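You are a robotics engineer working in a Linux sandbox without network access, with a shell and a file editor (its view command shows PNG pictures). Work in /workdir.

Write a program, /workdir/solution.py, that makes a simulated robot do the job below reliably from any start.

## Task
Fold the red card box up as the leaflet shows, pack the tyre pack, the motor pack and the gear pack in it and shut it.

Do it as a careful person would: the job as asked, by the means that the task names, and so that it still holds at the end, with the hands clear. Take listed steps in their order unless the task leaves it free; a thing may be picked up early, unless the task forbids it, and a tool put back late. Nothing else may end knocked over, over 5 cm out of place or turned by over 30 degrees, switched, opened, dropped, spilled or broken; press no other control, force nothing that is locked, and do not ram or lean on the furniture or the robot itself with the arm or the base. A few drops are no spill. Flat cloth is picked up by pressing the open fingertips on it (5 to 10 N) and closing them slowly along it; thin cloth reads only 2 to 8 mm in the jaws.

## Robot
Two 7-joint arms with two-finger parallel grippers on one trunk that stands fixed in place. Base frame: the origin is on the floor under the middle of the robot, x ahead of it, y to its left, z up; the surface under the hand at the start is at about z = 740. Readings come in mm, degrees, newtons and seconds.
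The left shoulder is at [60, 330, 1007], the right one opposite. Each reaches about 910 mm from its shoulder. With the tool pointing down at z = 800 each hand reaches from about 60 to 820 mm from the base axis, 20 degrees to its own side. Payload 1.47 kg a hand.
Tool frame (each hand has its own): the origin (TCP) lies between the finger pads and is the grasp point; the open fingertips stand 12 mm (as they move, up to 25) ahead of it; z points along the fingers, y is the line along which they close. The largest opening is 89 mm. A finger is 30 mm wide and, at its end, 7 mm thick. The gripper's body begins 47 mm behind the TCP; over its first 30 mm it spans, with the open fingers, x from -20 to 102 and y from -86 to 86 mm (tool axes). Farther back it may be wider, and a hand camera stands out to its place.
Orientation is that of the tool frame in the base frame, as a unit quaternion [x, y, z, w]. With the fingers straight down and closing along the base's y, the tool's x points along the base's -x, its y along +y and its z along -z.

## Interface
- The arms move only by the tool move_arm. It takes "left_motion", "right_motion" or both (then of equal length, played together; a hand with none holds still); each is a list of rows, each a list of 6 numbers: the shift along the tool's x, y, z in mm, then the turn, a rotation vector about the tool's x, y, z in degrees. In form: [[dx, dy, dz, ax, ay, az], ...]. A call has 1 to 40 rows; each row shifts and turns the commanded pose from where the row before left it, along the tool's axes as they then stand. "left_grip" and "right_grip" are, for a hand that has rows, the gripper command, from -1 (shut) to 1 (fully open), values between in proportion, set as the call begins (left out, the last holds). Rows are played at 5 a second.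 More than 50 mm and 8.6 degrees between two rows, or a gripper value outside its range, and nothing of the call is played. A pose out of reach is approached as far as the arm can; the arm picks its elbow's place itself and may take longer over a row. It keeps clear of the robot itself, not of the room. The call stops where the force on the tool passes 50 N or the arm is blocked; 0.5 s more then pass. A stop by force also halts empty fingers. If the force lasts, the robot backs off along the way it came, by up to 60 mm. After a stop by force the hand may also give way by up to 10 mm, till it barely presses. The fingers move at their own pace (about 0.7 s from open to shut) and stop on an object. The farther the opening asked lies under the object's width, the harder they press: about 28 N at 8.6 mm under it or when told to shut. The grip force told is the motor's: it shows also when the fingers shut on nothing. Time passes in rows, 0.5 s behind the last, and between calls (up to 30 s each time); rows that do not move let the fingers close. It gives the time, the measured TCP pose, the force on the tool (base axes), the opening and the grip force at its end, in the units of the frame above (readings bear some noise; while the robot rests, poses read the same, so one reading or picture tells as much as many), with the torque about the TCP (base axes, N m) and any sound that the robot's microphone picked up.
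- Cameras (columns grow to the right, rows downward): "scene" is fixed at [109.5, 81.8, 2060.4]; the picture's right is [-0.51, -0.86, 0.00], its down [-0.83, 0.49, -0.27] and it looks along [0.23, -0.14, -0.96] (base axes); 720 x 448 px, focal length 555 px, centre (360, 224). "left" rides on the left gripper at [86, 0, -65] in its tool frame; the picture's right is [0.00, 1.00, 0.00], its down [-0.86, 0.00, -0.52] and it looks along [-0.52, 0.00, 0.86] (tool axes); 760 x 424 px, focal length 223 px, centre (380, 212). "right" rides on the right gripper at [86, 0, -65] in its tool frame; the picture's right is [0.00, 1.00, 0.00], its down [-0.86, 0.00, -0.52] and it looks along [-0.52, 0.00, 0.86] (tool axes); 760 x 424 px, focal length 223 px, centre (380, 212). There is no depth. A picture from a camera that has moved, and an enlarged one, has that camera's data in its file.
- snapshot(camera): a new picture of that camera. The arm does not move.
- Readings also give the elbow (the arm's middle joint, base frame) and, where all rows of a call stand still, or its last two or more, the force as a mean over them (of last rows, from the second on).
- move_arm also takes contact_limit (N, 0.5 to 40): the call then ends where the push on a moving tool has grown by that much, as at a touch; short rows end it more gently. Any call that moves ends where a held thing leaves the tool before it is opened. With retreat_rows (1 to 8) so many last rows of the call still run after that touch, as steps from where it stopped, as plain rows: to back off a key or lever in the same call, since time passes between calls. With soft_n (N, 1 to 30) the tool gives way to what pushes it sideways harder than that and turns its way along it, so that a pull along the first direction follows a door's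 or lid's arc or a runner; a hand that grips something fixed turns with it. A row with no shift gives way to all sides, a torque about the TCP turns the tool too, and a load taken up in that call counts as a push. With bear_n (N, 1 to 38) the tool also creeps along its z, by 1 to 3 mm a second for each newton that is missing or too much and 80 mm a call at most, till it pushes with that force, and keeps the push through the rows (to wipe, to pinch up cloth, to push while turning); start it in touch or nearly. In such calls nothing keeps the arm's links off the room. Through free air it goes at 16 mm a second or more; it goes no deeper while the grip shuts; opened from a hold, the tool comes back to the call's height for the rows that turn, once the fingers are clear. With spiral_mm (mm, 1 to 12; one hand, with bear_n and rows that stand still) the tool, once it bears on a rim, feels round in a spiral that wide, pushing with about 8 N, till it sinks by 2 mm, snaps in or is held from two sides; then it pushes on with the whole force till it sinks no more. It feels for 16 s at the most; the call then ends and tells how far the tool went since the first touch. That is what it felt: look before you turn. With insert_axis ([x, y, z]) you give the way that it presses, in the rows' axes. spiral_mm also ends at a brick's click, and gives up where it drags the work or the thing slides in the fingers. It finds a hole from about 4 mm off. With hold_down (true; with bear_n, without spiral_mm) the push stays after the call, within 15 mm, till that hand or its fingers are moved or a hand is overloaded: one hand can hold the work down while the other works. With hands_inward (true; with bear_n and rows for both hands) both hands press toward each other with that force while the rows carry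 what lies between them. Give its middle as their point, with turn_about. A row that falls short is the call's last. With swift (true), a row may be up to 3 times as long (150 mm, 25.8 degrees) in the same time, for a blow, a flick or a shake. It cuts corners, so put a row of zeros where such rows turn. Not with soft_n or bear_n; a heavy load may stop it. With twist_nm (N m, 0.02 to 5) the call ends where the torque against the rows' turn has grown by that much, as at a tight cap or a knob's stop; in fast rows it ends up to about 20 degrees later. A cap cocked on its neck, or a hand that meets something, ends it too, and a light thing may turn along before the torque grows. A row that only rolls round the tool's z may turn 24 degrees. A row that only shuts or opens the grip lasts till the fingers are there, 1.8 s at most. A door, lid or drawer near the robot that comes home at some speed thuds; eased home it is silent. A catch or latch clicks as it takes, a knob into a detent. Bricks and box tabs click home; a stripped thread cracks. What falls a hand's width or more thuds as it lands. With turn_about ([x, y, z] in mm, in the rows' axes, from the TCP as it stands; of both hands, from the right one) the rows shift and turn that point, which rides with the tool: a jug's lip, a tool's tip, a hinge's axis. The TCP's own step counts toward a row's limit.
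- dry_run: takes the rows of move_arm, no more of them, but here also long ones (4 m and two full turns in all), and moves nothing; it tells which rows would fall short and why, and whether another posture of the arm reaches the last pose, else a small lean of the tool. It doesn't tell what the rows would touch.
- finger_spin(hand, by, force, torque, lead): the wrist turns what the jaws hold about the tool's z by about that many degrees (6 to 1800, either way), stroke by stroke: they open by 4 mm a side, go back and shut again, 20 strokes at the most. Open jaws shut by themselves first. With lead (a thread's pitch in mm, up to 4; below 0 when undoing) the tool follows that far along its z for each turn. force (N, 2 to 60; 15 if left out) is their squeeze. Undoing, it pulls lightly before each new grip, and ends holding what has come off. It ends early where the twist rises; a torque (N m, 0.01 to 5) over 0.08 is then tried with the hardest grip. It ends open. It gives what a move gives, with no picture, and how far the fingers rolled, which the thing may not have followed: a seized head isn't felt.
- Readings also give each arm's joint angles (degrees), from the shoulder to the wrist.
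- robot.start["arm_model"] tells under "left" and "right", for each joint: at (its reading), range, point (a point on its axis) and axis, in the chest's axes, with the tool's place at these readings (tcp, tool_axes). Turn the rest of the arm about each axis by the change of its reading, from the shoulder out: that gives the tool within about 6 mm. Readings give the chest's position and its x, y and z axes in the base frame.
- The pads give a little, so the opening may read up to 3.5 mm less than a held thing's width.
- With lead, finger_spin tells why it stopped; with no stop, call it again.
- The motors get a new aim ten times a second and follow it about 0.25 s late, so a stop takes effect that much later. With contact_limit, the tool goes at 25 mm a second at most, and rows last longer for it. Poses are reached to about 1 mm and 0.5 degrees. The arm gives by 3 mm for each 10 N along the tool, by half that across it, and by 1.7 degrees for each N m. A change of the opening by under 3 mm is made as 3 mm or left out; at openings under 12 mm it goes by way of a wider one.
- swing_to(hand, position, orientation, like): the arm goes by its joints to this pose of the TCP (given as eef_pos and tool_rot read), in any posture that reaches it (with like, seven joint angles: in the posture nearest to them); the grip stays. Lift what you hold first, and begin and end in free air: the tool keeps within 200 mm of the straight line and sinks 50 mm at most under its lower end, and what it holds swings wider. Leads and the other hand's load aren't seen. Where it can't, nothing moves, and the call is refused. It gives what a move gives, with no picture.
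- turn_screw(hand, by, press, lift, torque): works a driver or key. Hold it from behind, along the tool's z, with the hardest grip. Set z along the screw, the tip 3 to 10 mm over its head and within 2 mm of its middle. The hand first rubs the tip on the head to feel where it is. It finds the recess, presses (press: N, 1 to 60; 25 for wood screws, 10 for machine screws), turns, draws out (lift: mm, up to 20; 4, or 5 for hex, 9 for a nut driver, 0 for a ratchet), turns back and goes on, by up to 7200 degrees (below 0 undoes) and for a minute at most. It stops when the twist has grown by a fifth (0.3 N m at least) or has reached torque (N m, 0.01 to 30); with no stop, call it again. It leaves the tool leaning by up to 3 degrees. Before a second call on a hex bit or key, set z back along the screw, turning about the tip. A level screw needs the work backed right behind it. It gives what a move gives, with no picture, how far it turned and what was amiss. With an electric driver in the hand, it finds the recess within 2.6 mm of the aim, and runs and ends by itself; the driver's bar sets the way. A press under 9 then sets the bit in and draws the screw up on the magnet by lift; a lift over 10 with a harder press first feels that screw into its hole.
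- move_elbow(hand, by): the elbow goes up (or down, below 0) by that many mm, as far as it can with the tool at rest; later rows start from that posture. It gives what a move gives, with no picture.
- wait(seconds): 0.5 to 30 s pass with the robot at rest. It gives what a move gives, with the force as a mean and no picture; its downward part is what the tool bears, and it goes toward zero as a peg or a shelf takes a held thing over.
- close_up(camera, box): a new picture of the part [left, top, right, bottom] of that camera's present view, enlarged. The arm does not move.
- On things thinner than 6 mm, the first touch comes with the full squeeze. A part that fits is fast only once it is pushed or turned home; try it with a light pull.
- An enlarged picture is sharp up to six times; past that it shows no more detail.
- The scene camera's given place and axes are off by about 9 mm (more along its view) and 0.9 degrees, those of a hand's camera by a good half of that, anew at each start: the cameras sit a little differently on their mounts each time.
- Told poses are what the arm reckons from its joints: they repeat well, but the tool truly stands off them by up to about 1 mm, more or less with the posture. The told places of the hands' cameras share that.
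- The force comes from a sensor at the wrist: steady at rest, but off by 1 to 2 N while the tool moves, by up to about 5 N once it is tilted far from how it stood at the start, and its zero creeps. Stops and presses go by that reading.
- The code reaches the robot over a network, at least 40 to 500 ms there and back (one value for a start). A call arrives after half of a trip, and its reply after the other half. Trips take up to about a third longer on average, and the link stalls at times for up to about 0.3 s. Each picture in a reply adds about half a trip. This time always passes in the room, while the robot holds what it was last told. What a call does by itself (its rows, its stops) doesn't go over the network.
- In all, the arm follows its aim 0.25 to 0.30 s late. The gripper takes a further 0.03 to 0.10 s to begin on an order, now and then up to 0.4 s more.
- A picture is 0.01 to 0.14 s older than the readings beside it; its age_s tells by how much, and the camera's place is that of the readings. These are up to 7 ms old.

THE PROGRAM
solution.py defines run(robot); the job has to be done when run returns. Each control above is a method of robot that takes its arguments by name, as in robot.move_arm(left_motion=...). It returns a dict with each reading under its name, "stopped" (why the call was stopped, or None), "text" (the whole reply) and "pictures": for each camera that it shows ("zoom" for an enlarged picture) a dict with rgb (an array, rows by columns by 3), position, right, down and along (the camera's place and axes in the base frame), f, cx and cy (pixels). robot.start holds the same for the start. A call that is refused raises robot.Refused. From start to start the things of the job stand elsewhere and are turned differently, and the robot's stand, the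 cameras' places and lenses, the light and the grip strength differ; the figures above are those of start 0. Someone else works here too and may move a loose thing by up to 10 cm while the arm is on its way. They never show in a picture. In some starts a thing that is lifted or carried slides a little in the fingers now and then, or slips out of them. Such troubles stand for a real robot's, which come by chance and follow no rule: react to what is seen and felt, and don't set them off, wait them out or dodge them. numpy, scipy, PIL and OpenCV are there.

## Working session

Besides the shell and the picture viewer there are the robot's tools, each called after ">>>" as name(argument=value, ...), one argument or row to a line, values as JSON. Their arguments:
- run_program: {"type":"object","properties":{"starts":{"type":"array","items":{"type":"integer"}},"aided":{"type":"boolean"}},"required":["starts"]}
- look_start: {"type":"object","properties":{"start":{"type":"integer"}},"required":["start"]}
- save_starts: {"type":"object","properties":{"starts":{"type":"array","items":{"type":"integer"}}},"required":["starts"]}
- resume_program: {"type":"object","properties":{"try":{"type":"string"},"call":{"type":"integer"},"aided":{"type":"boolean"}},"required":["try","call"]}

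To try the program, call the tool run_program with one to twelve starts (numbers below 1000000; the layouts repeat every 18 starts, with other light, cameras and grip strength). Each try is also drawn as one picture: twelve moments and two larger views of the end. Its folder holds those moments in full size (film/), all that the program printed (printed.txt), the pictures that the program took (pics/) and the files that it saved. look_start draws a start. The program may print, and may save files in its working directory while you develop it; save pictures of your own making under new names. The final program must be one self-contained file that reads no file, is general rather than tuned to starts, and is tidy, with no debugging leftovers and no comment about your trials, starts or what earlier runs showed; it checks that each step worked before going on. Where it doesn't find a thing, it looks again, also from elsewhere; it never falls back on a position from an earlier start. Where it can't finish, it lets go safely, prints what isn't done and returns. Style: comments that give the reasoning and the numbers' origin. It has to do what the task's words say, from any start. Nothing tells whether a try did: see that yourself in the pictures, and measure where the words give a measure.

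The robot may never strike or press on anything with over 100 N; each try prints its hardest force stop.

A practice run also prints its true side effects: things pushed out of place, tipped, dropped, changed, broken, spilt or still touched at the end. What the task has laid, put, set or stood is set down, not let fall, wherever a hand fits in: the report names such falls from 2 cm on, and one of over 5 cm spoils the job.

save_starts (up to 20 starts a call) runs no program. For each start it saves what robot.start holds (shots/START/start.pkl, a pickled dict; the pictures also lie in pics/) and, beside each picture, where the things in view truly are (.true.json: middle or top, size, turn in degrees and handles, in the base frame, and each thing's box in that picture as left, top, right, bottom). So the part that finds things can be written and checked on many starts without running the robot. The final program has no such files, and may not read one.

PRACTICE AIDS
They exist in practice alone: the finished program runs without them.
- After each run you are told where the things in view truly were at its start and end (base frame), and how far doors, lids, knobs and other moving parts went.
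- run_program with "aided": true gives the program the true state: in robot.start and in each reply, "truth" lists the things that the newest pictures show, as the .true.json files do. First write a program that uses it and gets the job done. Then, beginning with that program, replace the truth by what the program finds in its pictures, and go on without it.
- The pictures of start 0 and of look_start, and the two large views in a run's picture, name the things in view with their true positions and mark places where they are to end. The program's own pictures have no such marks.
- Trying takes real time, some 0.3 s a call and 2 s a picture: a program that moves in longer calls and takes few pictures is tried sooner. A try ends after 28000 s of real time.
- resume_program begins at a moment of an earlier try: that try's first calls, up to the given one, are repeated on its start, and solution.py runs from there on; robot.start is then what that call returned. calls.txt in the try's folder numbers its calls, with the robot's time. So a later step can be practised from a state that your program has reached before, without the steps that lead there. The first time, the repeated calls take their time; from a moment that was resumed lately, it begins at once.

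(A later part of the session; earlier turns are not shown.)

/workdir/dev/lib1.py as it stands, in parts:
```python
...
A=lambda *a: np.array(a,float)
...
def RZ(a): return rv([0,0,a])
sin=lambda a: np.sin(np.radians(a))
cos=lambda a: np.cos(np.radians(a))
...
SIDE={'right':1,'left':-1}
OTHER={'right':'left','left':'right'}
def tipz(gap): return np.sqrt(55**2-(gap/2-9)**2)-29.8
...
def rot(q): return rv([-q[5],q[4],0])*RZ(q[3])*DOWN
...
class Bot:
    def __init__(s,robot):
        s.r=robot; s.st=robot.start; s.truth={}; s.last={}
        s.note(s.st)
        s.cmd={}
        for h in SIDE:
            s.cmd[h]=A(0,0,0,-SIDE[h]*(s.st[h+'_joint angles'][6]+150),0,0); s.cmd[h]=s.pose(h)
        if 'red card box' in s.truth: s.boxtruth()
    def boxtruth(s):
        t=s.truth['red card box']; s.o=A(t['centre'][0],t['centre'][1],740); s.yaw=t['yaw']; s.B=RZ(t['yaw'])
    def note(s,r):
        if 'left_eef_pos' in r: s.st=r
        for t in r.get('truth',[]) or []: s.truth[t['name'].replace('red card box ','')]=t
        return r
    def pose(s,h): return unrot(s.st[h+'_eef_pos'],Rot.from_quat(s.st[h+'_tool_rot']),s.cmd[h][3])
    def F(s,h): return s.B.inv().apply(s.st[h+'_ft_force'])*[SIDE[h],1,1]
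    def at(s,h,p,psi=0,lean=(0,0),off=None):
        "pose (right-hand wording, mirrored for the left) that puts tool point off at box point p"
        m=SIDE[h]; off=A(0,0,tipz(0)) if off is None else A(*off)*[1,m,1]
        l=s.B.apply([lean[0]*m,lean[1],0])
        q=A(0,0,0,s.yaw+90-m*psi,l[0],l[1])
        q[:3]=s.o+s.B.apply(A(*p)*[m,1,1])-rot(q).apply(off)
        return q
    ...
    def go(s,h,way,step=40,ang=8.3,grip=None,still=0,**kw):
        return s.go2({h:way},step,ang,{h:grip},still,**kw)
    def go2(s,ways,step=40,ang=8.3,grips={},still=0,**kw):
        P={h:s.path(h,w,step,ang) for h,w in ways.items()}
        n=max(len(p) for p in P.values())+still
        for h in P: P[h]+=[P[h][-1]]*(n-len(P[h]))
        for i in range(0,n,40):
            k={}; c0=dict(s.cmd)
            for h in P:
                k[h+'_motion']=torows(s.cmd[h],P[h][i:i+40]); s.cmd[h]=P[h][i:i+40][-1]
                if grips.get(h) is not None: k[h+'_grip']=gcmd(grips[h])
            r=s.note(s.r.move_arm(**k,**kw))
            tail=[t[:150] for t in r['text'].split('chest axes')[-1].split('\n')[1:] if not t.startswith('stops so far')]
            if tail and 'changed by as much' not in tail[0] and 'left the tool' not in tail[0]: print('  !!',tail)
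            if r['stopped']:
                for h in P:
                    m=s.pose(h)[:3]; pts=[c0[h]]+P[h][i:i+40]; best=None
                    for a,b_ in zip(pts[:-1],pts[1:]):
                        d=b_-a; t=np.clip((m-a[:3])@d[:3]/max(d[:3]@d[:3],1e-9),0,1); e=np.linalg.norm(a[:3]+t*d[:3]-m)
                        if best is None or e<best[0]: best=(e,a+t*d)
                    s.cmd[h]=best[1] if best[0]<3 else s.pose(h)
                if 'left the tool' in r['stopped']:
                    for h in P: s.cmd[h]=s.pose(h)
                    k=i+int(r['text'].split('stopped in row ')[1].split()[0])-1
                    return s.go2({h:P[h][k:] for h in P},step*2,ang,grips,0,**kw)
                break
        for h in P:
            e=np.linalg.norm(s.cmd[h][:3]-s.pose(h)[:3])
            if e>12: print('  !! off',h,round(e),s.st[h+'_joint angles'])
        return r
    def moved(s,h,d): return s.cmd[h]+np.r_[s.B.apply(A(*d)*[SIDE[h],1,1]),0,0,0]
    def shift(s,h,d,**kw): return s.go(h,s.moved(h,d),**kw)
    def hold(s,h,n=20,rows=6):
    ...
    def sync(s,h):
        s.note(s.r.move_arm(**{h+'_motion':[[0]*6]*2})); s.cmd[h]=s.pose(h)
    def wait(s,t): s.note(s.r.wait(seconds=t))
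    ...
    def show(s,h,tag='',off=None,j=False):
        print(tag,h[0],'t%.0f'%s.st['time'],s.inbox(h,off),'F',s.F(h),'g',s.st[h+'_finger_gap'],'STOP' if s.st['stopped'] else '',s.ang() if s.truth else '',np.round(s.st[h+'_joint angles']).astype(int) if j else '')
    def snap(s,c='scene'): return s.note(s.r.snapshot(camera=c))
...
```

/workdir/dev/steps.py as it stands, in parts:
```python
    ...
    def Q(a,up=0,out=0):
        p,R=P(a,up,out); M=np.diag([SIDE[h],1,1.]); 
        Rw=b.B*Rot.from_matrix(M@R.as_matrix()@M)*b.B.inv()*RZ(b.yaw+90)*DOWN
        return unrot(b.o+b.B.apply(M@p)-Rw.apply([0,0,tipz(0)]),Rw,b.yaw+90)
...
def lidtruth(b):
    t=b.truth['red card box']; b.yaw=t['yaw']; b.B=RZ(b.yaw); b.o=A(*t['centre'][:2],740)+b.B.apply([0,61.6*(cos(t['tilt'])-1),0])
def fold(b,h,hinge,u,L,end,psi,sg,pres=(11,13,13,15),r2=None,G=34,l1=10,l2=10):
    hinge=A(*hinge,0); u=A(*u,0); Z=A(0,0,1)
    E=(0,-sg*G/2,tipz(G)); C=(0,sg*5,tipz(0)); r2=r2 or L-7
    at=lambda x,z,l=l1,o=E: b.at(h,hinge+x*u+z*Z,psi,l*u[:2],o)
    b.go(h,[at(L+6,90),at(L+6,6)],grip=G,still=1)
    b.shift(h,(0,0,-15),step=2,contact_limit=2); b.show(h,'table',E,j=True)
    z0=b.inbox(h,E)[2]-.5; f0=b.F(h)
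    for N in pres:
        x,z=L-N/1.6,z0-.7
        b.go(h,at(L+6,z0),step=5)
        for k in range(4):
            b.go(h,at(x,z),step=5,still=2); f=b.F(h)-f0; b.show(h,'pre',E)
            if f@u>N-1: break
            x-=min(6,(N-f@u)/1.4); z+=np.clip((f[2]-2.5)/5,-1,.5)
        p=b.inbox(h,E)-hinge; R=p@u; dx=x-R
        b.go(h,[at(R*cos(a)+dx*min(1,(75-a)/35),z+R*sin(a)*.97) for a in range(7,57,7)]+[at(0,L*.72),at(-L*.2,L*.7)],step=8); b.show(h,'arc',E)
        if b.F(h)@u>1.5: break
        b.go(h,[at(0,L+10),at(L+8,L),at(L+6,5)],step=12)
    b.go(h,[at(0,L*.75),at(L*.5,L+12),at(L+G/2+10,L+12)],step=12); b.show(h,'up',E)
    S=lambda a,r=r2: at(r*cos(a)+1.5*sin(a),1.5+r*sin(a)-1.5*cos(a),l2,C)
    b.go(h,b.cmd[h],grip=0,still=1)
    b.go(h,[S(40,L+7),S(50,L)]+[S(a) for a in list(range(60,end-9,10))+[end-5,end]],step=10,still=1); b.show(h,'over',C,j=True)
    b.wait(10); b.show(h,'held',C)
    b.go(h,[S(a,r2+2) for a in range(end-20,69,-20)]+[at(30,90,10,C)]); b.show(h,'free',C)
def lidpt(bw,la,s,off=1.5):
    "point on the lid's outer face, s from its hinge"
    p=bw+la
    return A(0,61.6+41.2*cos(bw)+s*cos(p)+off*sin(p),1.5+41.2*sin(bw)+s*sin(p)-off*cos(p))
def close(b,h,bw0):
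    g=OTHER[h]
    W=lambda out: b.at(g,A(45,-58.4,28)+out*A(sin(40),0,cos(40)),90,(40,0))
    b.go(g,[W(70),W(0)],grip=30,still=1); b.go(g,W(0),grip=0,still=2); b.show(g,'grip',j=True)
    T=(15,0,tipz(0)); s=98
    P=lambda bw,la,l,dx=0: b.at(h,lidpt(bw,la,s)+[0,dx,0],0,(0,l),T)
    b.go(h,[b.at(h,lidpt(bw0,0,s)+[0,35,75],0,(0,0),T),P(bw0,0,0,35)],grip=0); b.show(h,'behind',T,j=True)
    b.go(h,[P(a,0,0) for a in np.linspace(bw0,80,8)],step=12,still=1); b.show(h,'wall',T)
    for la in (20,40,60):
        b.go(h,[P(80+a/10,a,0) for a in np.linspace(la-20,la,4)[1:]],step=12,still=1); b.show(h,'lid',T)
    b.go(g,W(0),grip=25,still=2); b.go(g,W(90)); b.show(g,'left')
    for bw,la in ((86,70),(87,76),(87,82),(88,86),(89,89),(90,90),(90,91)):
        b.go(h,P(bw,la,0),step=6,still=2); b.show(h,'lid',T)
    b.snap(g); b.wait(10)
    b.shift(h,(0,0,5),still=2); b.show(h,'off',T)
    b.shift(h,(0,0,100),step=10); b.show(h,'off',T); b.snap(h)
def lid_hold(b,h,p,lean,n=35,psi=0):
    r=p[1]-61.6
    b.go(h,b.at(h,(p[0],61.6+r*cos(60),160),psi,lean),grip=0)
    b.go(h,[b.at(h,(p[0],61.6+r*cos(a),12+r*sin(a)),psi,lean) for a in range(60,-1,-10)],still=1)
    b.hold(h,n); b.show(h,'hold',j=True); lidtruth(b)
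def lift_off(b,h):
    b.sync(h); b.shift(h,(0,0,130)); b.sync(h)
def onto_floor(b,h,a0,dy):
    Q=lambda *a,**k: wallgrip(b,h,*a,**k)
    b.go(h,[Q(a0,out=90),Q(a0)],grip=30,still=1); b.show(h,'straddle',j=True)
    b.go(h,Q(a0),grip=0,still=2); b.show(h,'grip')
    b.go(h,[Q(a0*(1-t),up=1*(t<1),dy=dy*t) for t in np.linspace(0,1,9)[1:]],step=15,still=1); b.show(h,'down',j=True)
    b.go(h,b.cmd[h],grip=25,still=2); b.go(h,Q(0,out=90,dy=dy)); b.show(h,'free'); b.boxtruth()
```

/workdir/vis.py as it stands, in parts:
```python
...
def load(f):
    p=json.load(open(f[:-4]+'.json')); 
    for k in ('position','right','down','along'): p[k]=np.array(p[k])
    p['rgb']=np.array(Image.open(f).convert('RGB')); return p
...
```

View /workdir/start0/pics/000_scene.png

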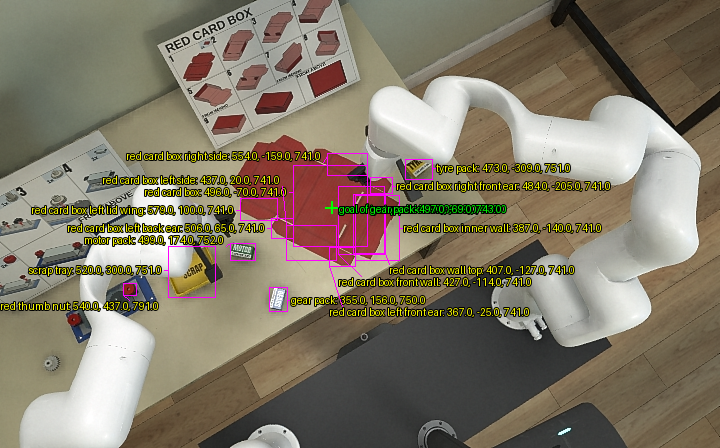

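```bash
cd /workdir; cat > dev/kin.py <<'E'
class Kin:
    def __init__(s,start,h):
        m=start['arm_model'][h]; s.at=np.array(m['at']); s.rng=np.array(m['range'])
        C=np.array(start['chest axes']).T; o=np.array(start['chest position'])
        s.pt=np.array(m['point'])@C.T+o; s.ax=np.array(m['axis'])@C.T; s.ax/=np.linalg.norm(s.ax,axis=1)[:,None]
        s.tcp=C@m['tcp']+o; s.R0=Rot.from_matrix(C@np.array(m['tool_axes']).T).as_matrix()
    def fk(s,q):
        R=np.eye(3); t=np.zeros(3); P=[]; X=[]
        Ri=Rot.from_rotvec(s.ax*np.radians(q-s.at)[:,None]).as_matrix()
        for i in range(7):
            P.append(R@s.pt[i]+t); X.append(R@s.ax[i]); t=t+R@(s.pt[i]-Ri[i]@s.pt[i]); R=R@Ri[i]
        return R@s.tcp+t,R@s.R0,np.array(P),np.array(X)
    def ik(s,p,R,q0,j3=0):
        q=np.array(q0,float); q[2]=j3; free=[0,1,3,4,5,6]
        for k in range(60):
            t,Rt,P,X=s.fk(q); e=np.r_[p-t,200*Rot.from_matrix(R@Rt.T).as_rotvec()]
            if np.linalg.norm(e)<.05: return q
            J=np.c_[np.cross(X,t-P),200*X].T[:,free]
            d=np.degrees(np.linalg.solve(J.T@J+25*np.eye(6),J.T@e)); q[free]+=d*min(1,15/np.abs(d).max())
        return None
E
cat > /tmp/t.py <<'E'
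import pickle,sys
exec(open('/workdir/dev/lib1.py').read()); exec(open('/workdir/dev/kin.py').read())
s=pickle.load(open('/workdir/shots/5/start.pkl','rb'))
class R: start=s
b=Bot(R); b.o=A(410,0,740); b.yaw=-90; b.B=RZ(-90)
for h in SIDE:
    k=Kin(s,h)
    for p,psi,l in [((0,0,0),0,(0,0)),((0,0,200),0,(0,0)),((130,0,0),0,(10,0)),((115,171,0),0,(10,0)),((20,250,0),90,(0,10)),((30,0,0),0,(25,0)),((0,-62,15),90,(0,-47)),((30,20,0),180,(15,25)),((230,-60,200),20,(0,0)),((230,60,200),20,(0,0)),((86,10,20),0,(0,-35)),((86,80,50),0,(0,53)),((100,-80,24),-22,(0,0)),((100,80,24),202,(0,0))]:
        q=b.at(h,p,psi,l); j=k.ik(q[:3],rot(q).as_matrix(),[35,25,0,110,0,50,-140+psi])
        print(h,p,psi,l,j if j is None else np.round(j))
E
python3 /tmp/t.py; head -c 600 runs/023_start5/calls.txt; grep -n "" runs/023_start5/calls.txt | sed -n 140,176p | cut -c1-150
```

```text
right (0, 0, 0) 0 (0, 0) [  43.   22.    0.  126.    0.   32. -137.]
right (0, 0, 200) 0 (0, 0) [  43.    2.    0.  115.   -0.   63. -137.]
right (130, 0, 0) 0 (10, 0) [  28.   10.    0.  146.   25.   21. -175.]
right (115, 171, 0) 0 (10, 0) [  20.   32.    0.  110.   16.   36. -173.]
right (20, 250, 0) 90 (0, 10) [ 26.  70.   0.  39.   4.  80. -65.]
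right (30, 0, 0) 0 (25, 0) [  37.   16.    0.  138.   64.   22. -203.]
right (0, -62, 15) 90 (0, -47) [ 65.  14.   0. 144. -93.  42.  60.]
right (30, 20, 0) 180 (15, 25) [ 28.  31.   0. 111.  30.  58.   7.]
right (230, -60, 200) 20 (0, 0) [  19.  -33.    0.  147.    0.   66. -141.]
right (230, 60, 200) 20 (0, 0) [  14.   -9.    0.  127.    0.   62. -146.]
right (86, 10, 20) 0 (0, -35) [  37.    8.    0.  146. -100.   21.  -47.]
right (86, 80, 50) 0 (0, 53) [  20.   70.    0.   40.   18.  120. -159.]
right (100, -80, 24) -22 (0, 0) [  40.   -1.    0.  153.    0.   28. -162.]
right (100, 80, 24) 202 (0, 0) [ 28.  19.   0. 124.   0.  36.  50.]
left (0, 0, 0) 0 (0, 0) [  43.   22.    0.  126.   -0.   32. -137.]
left (0, 0, 200) 0 (0, 0) [  43.    2.    0.  115.    0.   63. -137.]
left (130, 0, 0) 0 (10, 0) [  28.   10.    0.  146.   25.   21. -175.]
left (115, 171, 0) 0 (10, 0) [  20.   32.    0.  110.   16.   36. -173.]
left (20, 250, 0) 90 (0, 10) [ 26.  70.   0.  39.   4.  80. -65.]
left (30, 0, 0) 0 (25, 0) [  37.   16.    0.  138.   64.   22. -203.]
left (0, -62, 15) 90 (0, -47) [ 65.  14.   0. 144. -93.  42.  60.]
left (30, 20, 0) 180 (15, 25) [ 28.  31.   0. 111.  30.  58.   7.]
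left (230, -60, 200) 20 (0, 0) [  19.  -33.    0.  147.    0.   66. -141.]
left (230, 60, 200) 20 (0, 0) [  14.   -9.    0.  127.    0.   62. -146.]
left (86, 10, 20) 0 (0, -35) [  37.    8.    0.  146. -101.   21.  -47.]
left (86, 80, 50) 0 (0, 53) [  20.   70.    0.   40.   18.  120. -159.]
left (100, -80, 24) -22 (0, 0) [  40.   -1.    0.  153.   -0.   28. -162.]
left (100, 80, 24) 202 (0, 0) [ 28.  19.   0. 124.  -0.  36.  50.]
1 8.8 s move_arm
2 12.4 s move_arm
3 14.7 s move_arm
4 17.4 s move_arm
5 19.2 s move_arm
6 21.1 s move_arm
7 23.5 s move_arm
8 25.9 s move_arm
9 30.9 s move_arm
10 32.8 s move_arm
11 37.9 s move_arm
12 48.8 s wait
13 51.0 s move_arm
14 52.6 s move_arm
15 53.9 s move_arm
16 56.1 s move_arm
17 58.5 s move_arm
18 60.6 s move_arm
19 63.4 s move_arm
20 65.2 s move_arm
21 67.2 s move_arm
22 69.5 s move_arm
23 73.8 s move_arm
24 78.7 s move_arm
25 80.6 s move_arm
26 85.7 s move_arm
27 96.5 s wait
28 98.7 s move_arm
29 100.0 s move_arm
30 101.6 s move_arm
31 103.0 s move_arm
32 109.7 s move_arm
33 111140:140 420.9 s move_arm
141:141 422.5 s move_arm
142:142 423.9 s move_arm
143:143 426.2 s move_arm
144:144 426.6 s snapshot
145:145 427.1 s snapshot
146:146 427.7 s snapshot
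147:147 430.5 s move_arm
148:148 433.5 s move_arm
149:149 435.6 s move_arm
150:150 437.7 s move_arm
151:151 440.4 s move_arm
152:152 442.6 s move_arm
153:153 444.4 s move_arm
154:154 445.6 s move_arm
155:155 447.4 s move_arm
156:156 450.7 s move_arm
157:157 453.5 s move_arm
158:158 455.6 s move_arm
159:159 457.4 s move_arm
160:160 459.0 s move_arm
161:161 462.2 s move_arm
162:162 465.8 s move_arm
163:163 466.9 s move_arm
164:164 468.6 s move_arm
165:165 470.2 s move_arm
166:166 473.4 s move_arm
167:167 476.1 s move_arm
168:168 477.9 s move_arm
169:169 482.6 s move_arm
170:170 493.5 s wait
171:171 495.8 s move_arm
172:172 500.2 s move_arm
173:173 500.7 s snapshot
```

```bash
cd /workdir; python3 - <<'E'
s=open('dev/lib1.py').read()
s=s.replace("        if 'red card box' in s.truth: s.boxtruth()\n","        if 'red card box' in s.truth: s.boxtruth()\n        s.kin={h:Kin(robot.start,h) for h in SIDE} if 'arm_model' in robot.start else None\n")
s=s.replace("            if e>12: print('  !! off',h,round(e),s.st[h+'_joint angles'])","            if e>12: print('  !! off',h,round(e),s.st[h+'_joint angles'])\n            if e>25: raise RuntimeError('off')")
s=s.replace("    def moved(s","""    def posture(s,h,q):
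        best=None
        for j3 in (0,20,-20,40,-40):
            j=s.kin[h].ik(q[:3],rot(q).as_matrix(),[35,25,0,110,0,50,-140-SIDE[h]*q[3]],j3)
            if j is None: continue
            j[6]=(j[6]+180)%360-180
            m=np.min(np.minimum(j-s.kin[h].rng[:,0],s.kin[h].rng[:,1]-j)); sc=min(m,25)-abs(j3)*.05
            if best is None or sc>best[0]: best=(sc,j)
        return best[1]
    def travel(s,h,q):
        j=s.posture(h,q)
        r=s.note(s.r.swing_to(hand=h,position=[float(x) for x in q[:3]],orientation=[float(x) for x in rot(q).as_quat()],like=[float(x) for x in j]))
        s.cmd[h]=q.copy(); print('  travel',h,np.round(j),np.round(s.st[h+'_joint angles']),'err',s.pose(h)-q,r['stopped'] or '')
    def moved(s""")
open('dev/lib1.py','w').write(s)
E
python3 - <<'E'
import pickle
s=pickle.load(open('/workdir/shots/5/start.pkl','rb'))
open('/workdir/dev/am5.py','w').write('AM='+repr({k:s[k] for k in ('arm_model','chest axes','chest position')})+'\n')
E
python3 - <<'E'
s=open('/workdir/dev/lib1.py').read()
s=s.replace("s.kin={h:Kin(robot.start,h) for h in SIDE} if 'arm_model' in robot.start else None","s.kin={h:Kin(robot.start if 'arm_model' in robot.start else AM,h) for h in SIDE}")
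open('/workdir/dev/lib1.py','w').write(s)
s=open('/workdir/dev/steps.py').read()
s=s.replace("    b.go(h,[at(L+6,90),at(L+6,6)],grip=G,still=1)","    b.travel(h,at(L+6,130)); b.go(h,at(L+6,6),grip=G,still=1)")
s=s.replace("    b.go(h,b.at(h,(p[0],61.6+r*cos(60),160),psi,lean),grip=0)","    b.travel(h,b.at(h,(p[0],61.6+r*cos(60),160),psi,lean)); b.go(h,b.cmd[h],grip=0)")
s=s.replace("    b.go(h,[Q(a0,out=90),Q(a0)],grip=30,still=1)","    b.travel(h,Q(a0,out=120)); b.go(h,Q(a0),grip=30,still=1)")
open('/workdir/dev/steps.py','w').write(s)
E
cat > dev/e6.py <<'E'
def away(b,h): b.travel(h,b.at(h,(280,90,200),180))
def run(robot):
    b=Bot(robot); lidtruth(b); print(list(robot.start))
    away(b,'left')
    lift_off(b,'right'); lid_hold(b,'right',(30,165),(25,0),psi=180); fold(b,'left',(82.3,171),(1,0),33,165,180,-1)
    away(b,'left'); lift_off(b,'right'); away(b,'right'); lidtruth(b)
    lid_hold(b,'left',(30,165),(25,0),psi=180); fold(b,'right',(82.3,171),(1,0),33,165,180,-1)
    lift_off(b,'left'); away(b,'left'); lidtruth(b); b.snap('left')
    if b.truth['red card box']['tilt']>5: onto_floor(b,'right',b.truth['red card box']['tilt'],30)
    b.go('right',b.at('right',(60,100,200))); b.snap('right'); b.boxtruth()
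E
cat dev/lib1.py dev/kin.py dev/am5.py dev/steps.py dev/e6.py > solution.py
```

```text
(no output)
```

>>> resume_program(
  try="023_start5",
  call=173,
  aided=true,
)

```text
start 5: the program crashed; ended at 509 s after 3 calls; force stops 0; side effects: none; picture: runs/025_start5/film.png
truly, at the start (base frame, mm): red card box middle [422.0, 102.0, 741.0], turned -90.0 degrees; tyre pack middle [435.0, -186.0, 751.0], turned -72.0 degrees; red card box inside top [424.0, 102.0, 743.0], turned -90.0 degrees; motor pack middle [506.0, 319.0, 752.0], turned 82.0 degrees; gear pack middle [587.0, 300.0, 750.0], turned -127.0 degrees; red card box right side middle [421.0, -5.0, 741.0], turned to 0.0 degrees (shut 90.0, open 0.0); red card box right back ear middle [503.0, -5.0, 741.0], turned to 0.0 degrees (shut 90.0, open 0.0); red card box right front ear middle [337.0, -4.0, 741.0], turned to -0.0 degrees (shut 90.0, open 0.0); red card box right lid wing middle [583.0, 4.0, 741.0], turned to 0.0 degrees (shut 90.0, open 0.0); red card box back wall middle [504.0, 102.0, 741.0], turned to -0.0 degrees (shut 90.0, open 0.0); red card box front wall middle [340.0, 103.0, 741.0], turned to -0.0 degrees (shut 90.0, open 0.0); red card box lid middle [581.0, 101.0, 741.0], turned to -0.0 degrees (shut 90.0, open 0.0); scrap tray middle [520.0, 450.0, 751.0], turned -93.0 degrees; red card box wall top middle [316.0, 103.0, 741.0], turned to -0.0 degrees (shut 90.0, open 0.0); red thumb nut middle [540.0, 587.0, 791.0], turned -90.0 degrees; red card box inner wall middle [292.0, 103.0, 741.0], turned to -0.0 degrees (shut 90.0, open 0.0)
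truly, at the end (base frame, mm): red card box middle [370.0, 96.0, 741.0], turned -89.0 degrees; tyre pack middle [435.0, -186.0, 751.0], turned -72.0 degrees; red card box inside top [372.0, 96.0, 743.0], turned -89.0 degrees; motor pack middle [506.0, 319.0, 752.0], turned 82.0 degrees; gear pack middle [587.0, 300.0, 750.0], turned -127.0 degrees; red card box lid flap middle [552.0, 99.0, 833.0], turned to 101.9 degrees (shut 90.0, open 0.0); red card box lid middle [515.0, 98.0, 792.0], turned to 0.1 degrees (shut 90.0, open 0.0); red card box right lid wing middle [519.0, 1.0, 794.0], turned to 0.7 degrees (shut 90.0, open 0.0); red card box back wall middle [450.0, 97.0, 752.0], turned to 31.2 degrees (shut 90.0, open 0.0); red card box right back ear middle [431.0, 33.0, 763.0], turned to 85.4 degrees (shut 90.0, open 0.0); red card box left lid wing middle [516.0, 195.0, 794.0], turned to 0.7 degrees (shut 90.0, open 0.0); red card box left back ear middle [429.0, 160.0, 762.0], turned to 85.7 degrees (shut 90.0, open 0.0); red card box right side middle [372.0, 9.0, 762.0], turned to 88.4 degrees (shut 90.0, open 0.0); red card box left side middle [369.0, 182.0, 762.0], turned to 89.6 degrees (shut 90.0, open 0.0); red card box wall top middle [312.0, 95.0, 783.0], turned to 80.5 degrees (shut 90.0, open 0.0); red card box front wall middle [309.0, 95.0, 762.0], turned to 89.3 degrees (shut 90.0, open 0.0)
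truly, parts that move: red card box right side turns from 90 (shut) to 0 (open) degrees: 0 at the start, 0 to 88.4 on the way, 88.4 at the end; red card box right back ear turns from 90 (shut) to 0 (open) degrees: 0 at the start, 0 to 85.5 on the way, 85.4 at the end; red card box right front ear turns from 90 (shut) to 0 (open) degrees: -0 at the start, -0 to -0 on the way, -0 at the end; red card box right lid wing turns from 90 (shut) to 0 (open) degrees: 0 at the start, 0 to 0.7 on the way, 0.7 at the end; red card box back wall turns from 90 (shut) to 0 (open) degrees: -0 at the start, -0 to 31.2 on the way, 31.2 at the end; red card box front wall turns from 90 (shut) to 0 (open) degrees: -0 at the start, -0 to 89.3 on the way, 89.3 at the end; red card box lid turns from 90 (shut) to 0 (open) degrees: -0 at the start, -0 to 0.2 on the way, 0.1 at the end; red card box wall top turns from 90 (shut) to 0 (open) degrees: -0 at the start, -0 to 80.5 on the way, 80.5 at the end
['stopped', 'text', 'time', 'left_eef_pos', 'left_tool_rot', 'left_ft_force', 'left_wrist_torque', 'left_finger_gap', 'left_gripper_force', 'left_joint angles', 'left_elbow', 'right_eef_pos', 'right_tool_rot', 'right_ft_force', 'right_still pressing with', 'right_wrist_torque', 'right_finger_gap', 'right_gripper_force', 'right_joint angles', 'right_elbow', 'chest position', 'chest axes', 'taken', 'truth', 'pictures', 'arm_model']
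  travel left [ -7. -13.   0. 131.   0.  62.  -6.] [ -7. -13.   0. 131.  -0.  62.  -6.] err [ 0.  -0.1 -0.1  0.   0.1 -0.2] 
  !! off right 26 [-31.9, 61.4, 72.2, 118.7, -70.0, 19.2, -104.5]
Traceback (most recent call last):
  File "solution.py", line 342, in run
    lift_off(b,'right'); lid_hold(b,'right',(30,165),(25,0),psi=180); fold(b,'left',(82.3,171),(1,0),33,165,180,-1)
    ~~~~~~~~^^^^^^^^^^^
  File "solution.py", line 331, in lift_off
    b.sync(h); b.shift(h,(0,0,130)); b.sync(h)
               ~~~~~~~^^^^^^^^^^^^^
  File "solution.py", line 106, in shift
    def shift(s,h,d,**kw): return s.go(h,s.moved(h,d),**kw)
                                  ~~~~^^^^^^^^^^^^^^^^^^^^^
  File "solution.py", line 62, in go
    return s.go2({h:way},step,ang,{h:grip},still,**kw)
           ~~~~~^^^^^^^^^^^^^^^^^^^^^^^^^^^^^^^^^^^^^^
  File "solution.py", line 90, in go2
    if e>25: raise RuntimeError('off')
             ^^^^^^^^^^^^^^^^^^^^^^^^^
RuntimeError: off
```

```bash
cd /workdir; python3 - <<'E'
s=open('dev/lib1.py').read()
s=s.replace("def go2(s,ways,step=40,ang=8.3,grips={},still=0,**kw):","def go2(s,ways,step=40,ang=8.3,grips={},still=0,check=True,**kw):")
s=s.replace("if e>25: raise","if e>25 and check: raise")
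open('dev/lib1.py','w').write(s)
s=open('dev/steps.py').read()
s=s.replace("    b.sync(h); b.shift(h,(0,0,130)); b.sync(h)","    b.shift(h,(0,0,130),check=False); b.sync(h)")
open('dev/steps.py','w').write(s)
E
cat dev/lib1.py dev/kin.py dev/am5.py dev/steps.py dev/e6.py > solution.py
```

```text
(no output)
```

>>> resume_program(
  try="023_start5",
  call=173,
  aided=true,
)

```text
start 5: the program ran to its end; ended at 630 s after 50 calls; force stops 0; side effects: none; picture: runs/026_start5/film.png
truly, at the start (base frame, mm): red card box middle [422.0, 102.0, 741.0], turned -90.0 degrees; tyre pack middle [435.0, -186.0, 751.0], turned -72.0 degrees; red card box inside top [424.0, 102.0, 743.0], turned -90.0 degrees; motor pack middle [506.0, 319.0, 752.0], turned 82.0 degrees; gear pack middle [587.0, 300.0, 750.0], turned -127.0 degrees; red card box right side middle [421.0, -5.0, 741.0], turned to 0.0 degrees (shut 90.0, open 0.0); red card box right back ear middle [503.0, -5.0, 741.0], turned to 0.0 degrees (shut 90.0, open 0.0); red card box right front ear middle [337.0, -4.0, 741.0], turned to -0.0 degrees (shut 90.0, open 0.0); red card box right lid wing middle [583.0, 4.0, 741.0], turned to 0.0 degrees (shut 90.0, open 0.0); red card box back wall middle [504.0, 102.0, 741.0], turned to -0.0 degrees (shut 90.0, open 0.0); red card box front wall middle [340.0, 103.0, 741.0], turned to -0.0 degrees (shut 90.0, open 0.0); red card box lid middle [581.0, 101.0, 741.0], turned to -0.0 degrees (shut 90.0, open 0.0); scrap tray middle [520.0, 450.0, 751.0], turned -93.0 degrees; red card box wall top middle [316.0, 103.0, 741.0], turned to -0.0 degrees (shut 90.0, open 0.0); red thumb nut middle [540.0, 587.0, 791.0], turned -90.0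 degrees; red card box inner wall middle [292.0, 103.0, 741.0], turned to -0.0 degrees (shut 90.0, open 0.0)
truly, at the end (base frame, mm): red card box middle [370.0, 95.0, 741.0], turned -90.0 degrees; tyre pack middle [435.0, -186.0, 751.0], turned -72.0 degrees; red card box inside top [371.0, 95.0, 743.0], turned -90.0 degrees; motor pack middle [506.0, 319.0, 752.0], turned 82.0 degrees; gear pack middle [587.0, 300.0, 750.0], turned -127.0 degrees; red card box right lid wing middle [511.0, 16.0, 805.0], turned to 96.1 degrees (shut 90.0, open 0.0); red card box lid flap middle [553.0, 97.0, 832.0], turned to 99.9 degrees (shut 90.0, open 0.0); red card box lid middle [515.0, 97.0, 791.0], turned to -0.2 degrees (shut 90.0, open 0.0); red card box right back ear middle [430.0, 32.0, 762.0], turned to 85.3 degrees (shut 90.0, open 0.0); red card box left lid wing middle [509.0, 177.0, 805.0], turned to 96.4 degrees (shut 90.0, open 0.0); red card box back wall middle [449.0, 96.0, 752.0], turned to 30.8 degrees (shut 90.0, open 0.0); red card box right side middle [370.0, 8.0, 762.0], turned to 88.4 degrees (shut 90.0, open 0.0); scrap tray middle [520.0, 450.0, 751.0], turned -93.0 degrees; red card box left back ear middle [429.0, 159.0, 762.0], turned to 85.6 degrees (shut 90.0, open 0.0); red card box wall top middle [311.0, 95.0, 783.0], turned to 80.5 degrees (shut 90.0, open 0.0); red card box inner wall middle [315.0, 95.0, 763.0], turned to 98.3 degrees (shut 90.0, open 0.0)
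truly, parts that move: red card box right side turns from 90 (shut) to 0 (open) degrees: 0 at the start, 0 to 88.4 on the way, 88.4 at the end; red card box right back ear turns from 90 (shut) to 0 (open) degrees: 0 at the start, 0 to 85.5 on the way, 85.3 at the end; red card box right front ear turns from 90 (shut) to 0 (open) degrees: -0 at the start, -0 to -0 on the way, -0 at the end; red card box right lid wing turns from 90 (shut) to 0 (open) degrees: 0 at the start, 0 to 161.5 on the way, 96.1 at the end; red card box back wall turns from 90 (shut) to 0 (open) degrees: -0 at the start, -0 to 31.3 on the way, 30.8 at the end; red card box front wall turns from 90 (shut) to 0 (open) degrees: -0 at the start, -0 to 89.3 on the way, 89.3 at the end; red card box lid turns from 90 (shut) to 0 (open) degrees: -0 at the start, -0.8 to 0.2 on the way, -0.2 at the end; red card box wall top turns from 90 (shut) to 0 (open) degrees: -0 at the start, -0 to 80.5 on the way, 80.5 at the end
 [121.4 170.6   1.3] F [ 0.8 -0.1  0.1] g 34.0 STOP  box 380 96 -89 31 [ 10  23   2 124  17  32  -2]
pre l t530 [112.9 170.9   1. ] F [ 7.6 -2.8  5.1] g 35.2   box 380 96 -89 31 
pre l t532 [112.5 171.    1. ] F [10.3 -2.4  4.3] g 35.6   box 380 96 -89 31 
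pre l t534 [112.5 171.    1. ] F [10.9 -2.1  4.1] g 36.0   box 380 96 -89 31 
arc l t537 [ 77.9 171.2  23.7] F [ 3.2 -0.1  3.9] g 34.4  LLidWg=103 box 381 96 -89 31 
up l t540 [142.  170.7  44.9] F [ 0.3 -0.1  0.1] g 34.0  LLidWg=53 box 381 96 -89 31 
over l t545 [ 56.8 171.4  11. ] F [ 1.8 -0.7  2.9] g 0.0  LLidWg=161 box 381 96 -89 31 [ 14  23   3 122  16  32   4]
held l t556 [ 56.7 171.5  10.7] F [ 1.6 -0.3  2.7] g 0.0   box 381 96 -89 31 
free l t558 [112.6 170.2  90.4] F [ 0.6  0.2 -0.2] g 0.0  LLidWg=96 box 381 96 -89 31 
  travel left [ -7. -13.   0. 131.   0.  62.  -6.] [ -7. -13.   0. 131.   0.  62.  -6.] err [-0.  -0.2  1.   0.  -0.1  0.1] 
  !! off right 30 [33.1, 25.1, 1.3, 105.8, 32.6, 39.4, 9.5]
  travel right [ 20.  -7.   0. 125.   0.  62.  19.] [ 23.  -7.  -3. 125.  -0.  62.  19.] err [-0.1  0.3  0.4 -0.1 -0.  -0. ] 
  travel left [ 16.  -2.   0. 131.  33.  49.  -5.] [  7.  -2.   9. 131.  33.  49.  -5.] err [ 0.  -0.   0.  -0.1 -0.1 -0. ] 
   lateral [  7.7 -15.9  36.2]
   lateral [-1.6 -2.  36.3]
hold l t579 [ 29.8 165.    2.9] F [-1.3 -0.  35.5] g 0.0   box 378 94 -89 31 [  5  25  12 124  43  29 -22]
  travel right [ 31.  21.   0. 103.  11.  52.  23.] [ 31.  21.  -0. 103.  11.  52.  23.] err [ 0.6 -0.7  0.8 -0.1 -0.2  0. ] 
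table r t585 [122.  170.9   0.8] F [-0.1 -0.4 -0.6] g 34.0 STOP  box 378 94 -89 31 [ 30  33   2 108  14  35  19]
pre r t589 [113.6 172.2   0.8] F [ 7.7 -3.4  5.8] g 35.2   box 378 94 -89 31 
pre r t591 [113.3 172.2   0.7] F [ 9.3 -3.2  6.3] g 35.6   box 378 94 -89 31 
pre r t593 [113.2 172.2   0.7] F [10.1 -3.9  5.5] g 36.0   box 378 94 -89 31 
arc r t596 [ 77.5 171.7  22.3] F [ 2.9 -0.7  2.2] g 34.4  RLidWg=103 box 378 95 -89 31 
up r t598 [142.5 171.   43.7] F [-0.5  0.1 -0.7] g 34.0  RLidWg=53 box 378 95 -89 31 
over r t604 [ 57.3 171.6  10.5] F [0.8 0.7 2. ] g 0.0  RLidWg=162 box 378 95 -89 31 [ 33  36   2 102  12  37  24]
held r t615 [ 57.3 171.6  10.5] F [0.2 1.  1.9] g 0.0   box 378 95 -89 31 
free r t618 [112.7 171.1  88.8] F [ 0.3 -0.  -0.8] g 0.0  RLidWg=96 box 378 95 -89 31 
  !! off left 23 [6.5, 10.0, 8.3, 124.6, 33.7, 43.6, -8.9]
  travel left [ -7. -13.   0. 132.   0.  62.  -6.] [ -4. -14.  -2. 132.  -1.  62.  -5.] err [ 0.1  0.2 -0.4  0.1 -0.1 -0. ]
```

```bash
cd /workdir; python3 - <<'E'
s=open('dev/steps.py').read()
i=s.index('def close(b'); j=s.index('def lid_hold')
s=s[:i]+'''def close(b,h,bw0):
    g=OTHER[h]
    W=lambda out: b.at(g,A(45,-58.4,28)+out*A(sin(40),0,cos(40)),90,(40,0))
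    b.travel(g,W(130)); b.go(g,W(0),grip=30,still=1); b.go(g,W(0),grip=0,still=2); b.show(g,'grip',j=True)
    T=(0,0,tipz(0))
    def E(bw,la,dy=0,dz=0): return b.at(h,lidpt(bw,la,114)+[0,8+dy,dz-14],0,(0,0),T)
    P=lambda bw,la,s=98: b.at(h,lidpt(bw,la,s)+[0,0,0],0,(0,0),(15,0,tipz(0)))
    E=lambda bw,la,dy=0,dz=0: b.at(h,lidpt(bw,la,114)+[0,dy,dz-14],0,(0,0),(15,0,tipz(0)))
    b.travel(h,E(bw0,0,20,90)); b.go(h,E(bw0,0,20),grip=0); b.show(h,'behind',T,j=True)
    for t in (10,20,30):
        b.go(h,[E(bw0+a*1.2,a) for a in np.linspace(t-10,t,4)],step=12,still=1); b.show(h,'wall',T)
    for bw,la in ((72,40),(76,52),(80,62)):
        b.go(h,P(bw,la),step=12,still=1); b.show(h,'lid',T)
    b.go(g,W(0),grip=25,still=2); b.go(g,W(120)); b.show(g,'left')
    for bw,la in ((82,70),(84,76),(86,82),(88,86),(89,89),(90,90),(90,91)):
        b.go(h,P(bw,la),step=6,still=2); b.show(h,'lid',T); print(b.st.get('heard'))
    b.snap(g); b.wait(10)
    b.shift(h,(0,0,5),still=2); b.show(h,'off',T)
    b.shift(h,(0,0,20),still=2); b.show(h,'off',T)
    b.shift(h,(0,0,100),step=10); b.show(h,'off',T); b.snap(h)
'''+s[j:]
open('dev/steps.py','w').write(s)
E
cat > dev/e7.py <<'E'
def away(b,h): b.travel(h,b.at(h,(280,90,200),180))
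def run(robot):
    b=Bot(robot); b.boxtruth()
    close(b,'left',b.truth['back wall']['now'])
E
cat > mk.sh <<'E'
#!/bin/bash
cd /workdir; cat dev/lib1.py dev/kin.py dev/am5.py dev/steps.py dev/$1.py > solution.py
E
chmod +x mk.sh; ./mk.sh e7; tail -3 runs/026_start5/calls.txt
```

```text
221 622.9 s snapshot
222 629.4 s move_arm
223 629.8 s snapshot
```

>>> resume_program(
  try="026_start5",
  call=223,
  aided=true,
)

```text
start 5: the program ran to its end; ended at 690 s after 26 calls; force stops 0; side effects: post box front is still touched; picture: runs/027_start5/film.png
truly, at the start (base frame, mm): red card box middle [422.0, 102.0, 741.0], turned -90.0 degrees; tyre pack middle [435.0, -186.0, 751.0], turned -72.0 degrees; red card box inside top [424.0, 102.0, 743.0], turned -90.0 degrees; motor pack middle [506.0, 319.0, 752.0], turned 82.0 degrees; gear pack middle [587.0, 300.0, 750.0], turned -127.0 degrees; red card box right side middle [421.0, -5.0, 741.0], turned to 0.0 degrees (shut 90.0, open 0.0); red card box right back ear middle [503.0, -5.0, 741.0], turned to 0.0 degrees (shut 90.0, open 0.0); red card box right front ear middle [337.0, -4.0, 741.0], turned to -0.0 degrees (shut 90.0, open 0.0); red card box right lid wing middle [583.0, 4.0, 741.0], turned to 0.0 degrees (shut 90.0, open 0.0); red card box back wall middle [504.0, 102.0, 741.0], turned to -0.0 degrees (shut 90.0, open 0.0); red card box front wall middle [340.0, 103.0, 741.0], turned to -0.0 degrees (shut 90.0, open 0.0); red card box lid middle [581.0, 101.0, 741.0], turned to -0.0 degrees (shut 90.0, open 0.0); scrap tray middle [520.0, 450.0, 751.0], turned -93.0 degrees; red card box wall top middle [316.0, 103.0, 741.0], turned to -0.0 degrees (shut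 90.0, open 0.0); red thumb nut middle [540.0, 587.0, 791.0], turned -90.0 degrees; red card box inner wall middle [292.0, 103.0, 741.0], turned to -0.0 degrees (shut 90.0, open 0.0)
truly, at the end (base frame, mm): red card box middle [230.0, 84.0, 723.0], turned -90.0 degrees; tyre pack middle [435.0, -186.0, 751.0], turned -72.0 degrees; red card box inside top [232.0, 84.0, 725.0], turned -90.0 degrees; motor pack middle [506.0, 319.0, 752.0], turned 82.0 degrees; gear pack middle [587.0, 300.0, 750.0], turned -127.0 degrees; red card box right lid wing middle [297.0, 4.0, 837.0], turned to 96.0 degrees (shut 90.0, open 0.0); red card box lid flap middle [300.0, 84.0, 889.0], turned to 99.7 degrees (shut 90.0, open 0.0); red card box lid middle [311.0, 84.0, 834.0], turned to 20.1 degrees (shut 90.0, open 0.0); red card box left lid wing middle [297.0, 164.0, 837.0], turned to 96.4 degrees (shut 90.0, open 0.0); red card box right back ear middle [282.0, 20.0, 760.0], turned to 86.2 degrees (shut 90.0, open 0.0); red card box right side middle [225.0, -3.0, 743.0], turned to 88.6 degrees (shut 90.0, open 0.0); red card box back wall middle [298.0, 84.0, 759.0], turned to 49.5 degrees (shut 90.0, open 0.0); red card box left back ear middle [282.0, 147.0, 759.0], turned to 86.5 degrees (shut 90.0, open 0.0); red card box right front ear middle [169.0, 23.0, 727.0], turned to 89.5 degrees (shut 90.0, open 0.0); red card box wall top middle [163.0, 84.0, 747.0], turned to 81.3 degrees (shut 90.0, open 0.0); red card box left side middle [225.0, 171.0, 743.0], turned to 89.5 degrees (shut 90.0, open 0.0)
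truly, parts that move: red card box right side turns from 90 (shut) to 0 (open) degrees: 0 at the start, 0 to 88.6 on the way, 88.6 at the end; red card box right back ear turns from 90 (shut) to 0 (open) degrees: 0 at the start, 0 to 90.1 on the way, 86.2 at the end; red card box right front ear turns from 90 (shut) to 0 (open) degrees: -0 at the start, -0 to 89.5 on the way, 89.5 at the end; red card box right lid wing turns from 90 (shut) to 0 (open) degrees: 0 at the start, 0 to 161.5 on the way, 96 at the end; red card box back wall turns from 90 (shut) to 0 (open) degrees: -0 at the start, -0 to 90.6 on the way, 49.5 at the end; red card box front wall turns from 90 (shut) to 0 (open) degrees: -0 at the start, -0 to 89.6 on the way, 89.4 at the end; red card box lid turns from 90 (shut) to 0 (open) degrees: -0 at the start, -0.8 to 44.6 on the way, 20.1 at the end; red card box wall top turns from 90 (shut) to 0 (open) degrees: -0 at the start, -0 to 81.3 on the way, 81.3 at the end
  travel right [  38.  -21.    0.  160.   68.   33. -109.] [  38.  -21.    0.  160.   68.   33. -109.] err [-0.4 -0.  -0.4 -0.1 -0.3  0.2] 
grip r t636 [ 44.9 -58.7  27.3] F [-0.3 -0.2 -0.4] g 9.6  bW=31 fW=90 LbE=86 LLidWg=96 LS=90 LidFl=100 RbE=85 RLidWg=96 RS=88 Wtop=81 box 370 95 -90  [  46   10    6  144  106   24 -140]
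  travel left [   7.   26.   20.   91.  -10.   64. -150.] [   7.   27.   20.   91.  -10.   64. -150.] err [ 0.1  0.2 -0.3  0.1 -0.  -0. ] 
behind l t642 [ -0.5 230.2  65.7] F [0.1 0.2 0.3] g 0.0   box 370 95 -90  [   8   33   19   97  -13   52 -148]
wall l t645 [  0.4 177.2 105.2] F [ 0.5  0.7 -0.2] g 0.0  bW=48 Lid=2 box 370 95 -90  
wall l t647 [ -0.1 131.7 130.3] F [0.7 0.9 0. ] g 0.0  bW=65 LbE=88 Lid=6 RbE=87 box 370 95 -90  
wall l t650 [  0.   80.9 138.2] F [0.7 1.  0. ] g 0.0  bW=84 Lid=8 RbE=89 box 370 95 -90  
lid l t652 [ -0.2  54.1 132.2] F [0.3 1.8 0.5] g 0.0  bW=91 LbE=90 Lid=14 box 370 95 -90  
lid l t654 [  0.3  27.7 119.4] F [0.7 3.1 1.3] g 0.0  Lid=32 RLidWg=104 box 369 95 -90  
lid l t655 [  0.5  12.4 108.9] F [3.5 7.5 7.9] g 0.0  bW=89 Lid=44 RLidWg=118 box 365 96 -89  
left r t659 [122.1 -59.1 118.9] F [-0.5  0.  -1.3] g 24.8  bW=48 LbE=86 Lid=20 RbE=86 RLidWg=96 box 230 84 -90 16 
lid l t661 [ 0.1 -3.1 89.4] F [0.3 0.2 0.1] g 0.0   box 230 84 -90 16 
None
lid l t663 [ -0.  -10.   76.7] F [0.7 0.5 0.4] g 0.0   box 230 84 -90 16 
None
lid l t665 [  0.  -16.2  64.1] F [0.3 0.2 0.1] g 0.0   box 230 84 -90 16 
None
lid l t666 [ -0.1 -18.6  54.1] F [0.5 0.1 0.2] g 0.0   box 230 84 -90 16 
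None
lid l t668 [  0.3 -20.5  47.6] F [0.2 0.2 0.2] g 0.0   box 230 84 -90 16 
None
lid l t670 [ -0.2 -21.5  44. ] F [0.3 0.  0.2] g 0.0  bW=49 box 230 84 -90 16 
None
lid l t671 [ -0.4 -21.7  42.4] F [0.4 0.3 0.2] g 0.0   box 230 84 -90 16 
None
off l t684 [ -0.3 -21.9  47. ] F [0.3 0.4 0. ] g 0.0  inW=98 box 230 84 -90 16 
off l t686 [ -0.2 -21.2  67.3] F [-0.   0.3  0.2] g 0.0   box 230 84 -90 16 
off l t689 [  0.2 -21.6 167.3] F [ 0.5  0.4 -0.2] g 0.0  RfE=90 box 230 84 -90 16
```

View /workdir/runs/027_start5/film.png

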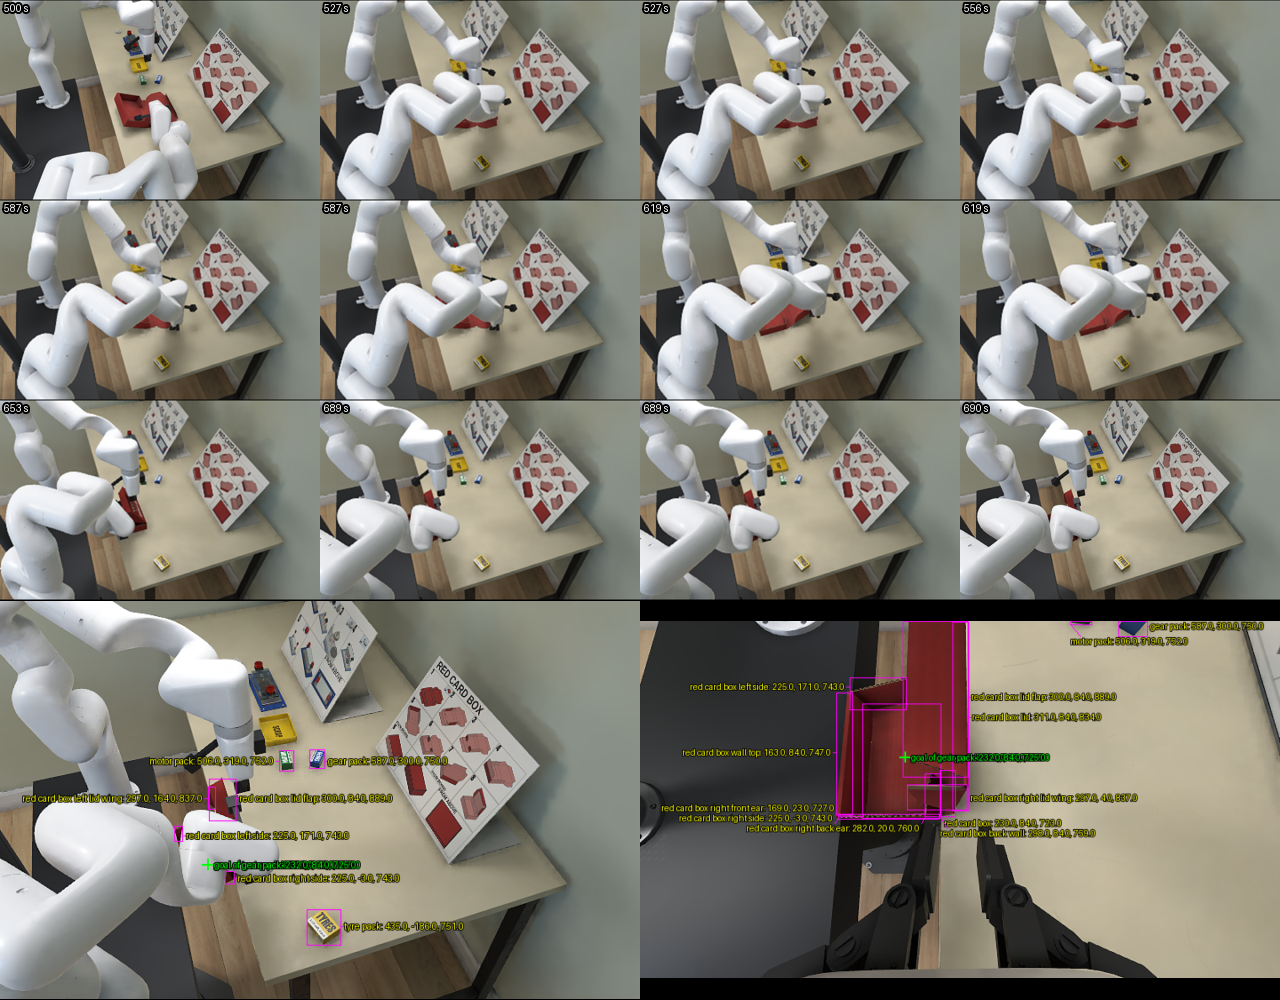

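```bash
cd /workdir; python3 - <<'E'
s=open('dev/steps.py').read()
i=s.index('def close(b'); j=s.index('def lid_hold')
s=s[:i]+'''def close(b,h,bw0):
    g=OTHER[h]
    W=lambda z: b.at(g,A(45,-58.4,z),90,(10,-35),(0,5,tipz(0)))
    b.travel(g,W(160)); b.go(g,W(52),grip=0,still=1); b.hold(g,25); b.show(g,'hold',(0,5,tipz(0)),j=True)
    T=(-15,0,tipz(0))
    P=lambda bw,la,s=98: b.at(h,lidpt(bw,la,s)+[15,0,0],180,(0,0),T)
    E=lambda bw,la,dy=0,dz=0: b.at(h,lidpt(bw,la,114)+[15,dy,dz-14],180,(0,0),T)
    b.travel(h,E(bw0,0,20,90)); b.go(h,E(bw0,0,20),grip=0); b.show(h,'behind',T,j=True)
    b.go(h,[E(a,0) for a in np.linspace(bw0,85,8)],step=12,still=1); b.show(h,'wall',T)
    for bw,la in ((90,10),(90,25),(90,40),(90,52),(90,62),(90,70),(90,76),(90,82),(90,86),(90,89),(90,90),(90,91)):
        b.go(h,P(bw,la),step=12,still=2); b.show(h,'lid',T); print(b.st.get('heard'),b.F(g))
    b.snap(g); b.wait(10)
    b.shift(h,(0,0,5),still=2); b.show(h,'off',T)
    b.shift(h,(0,0,20),still=2); b.show(h,'off',T)
    b.shift(h,(0,0,100),step=10); b.show(h,'off',T); b.snap(h)
'''+s[j:]
open('dev/steps.py','w').write(s)
E
./mk.sh e7
```

```text
(no output)
```

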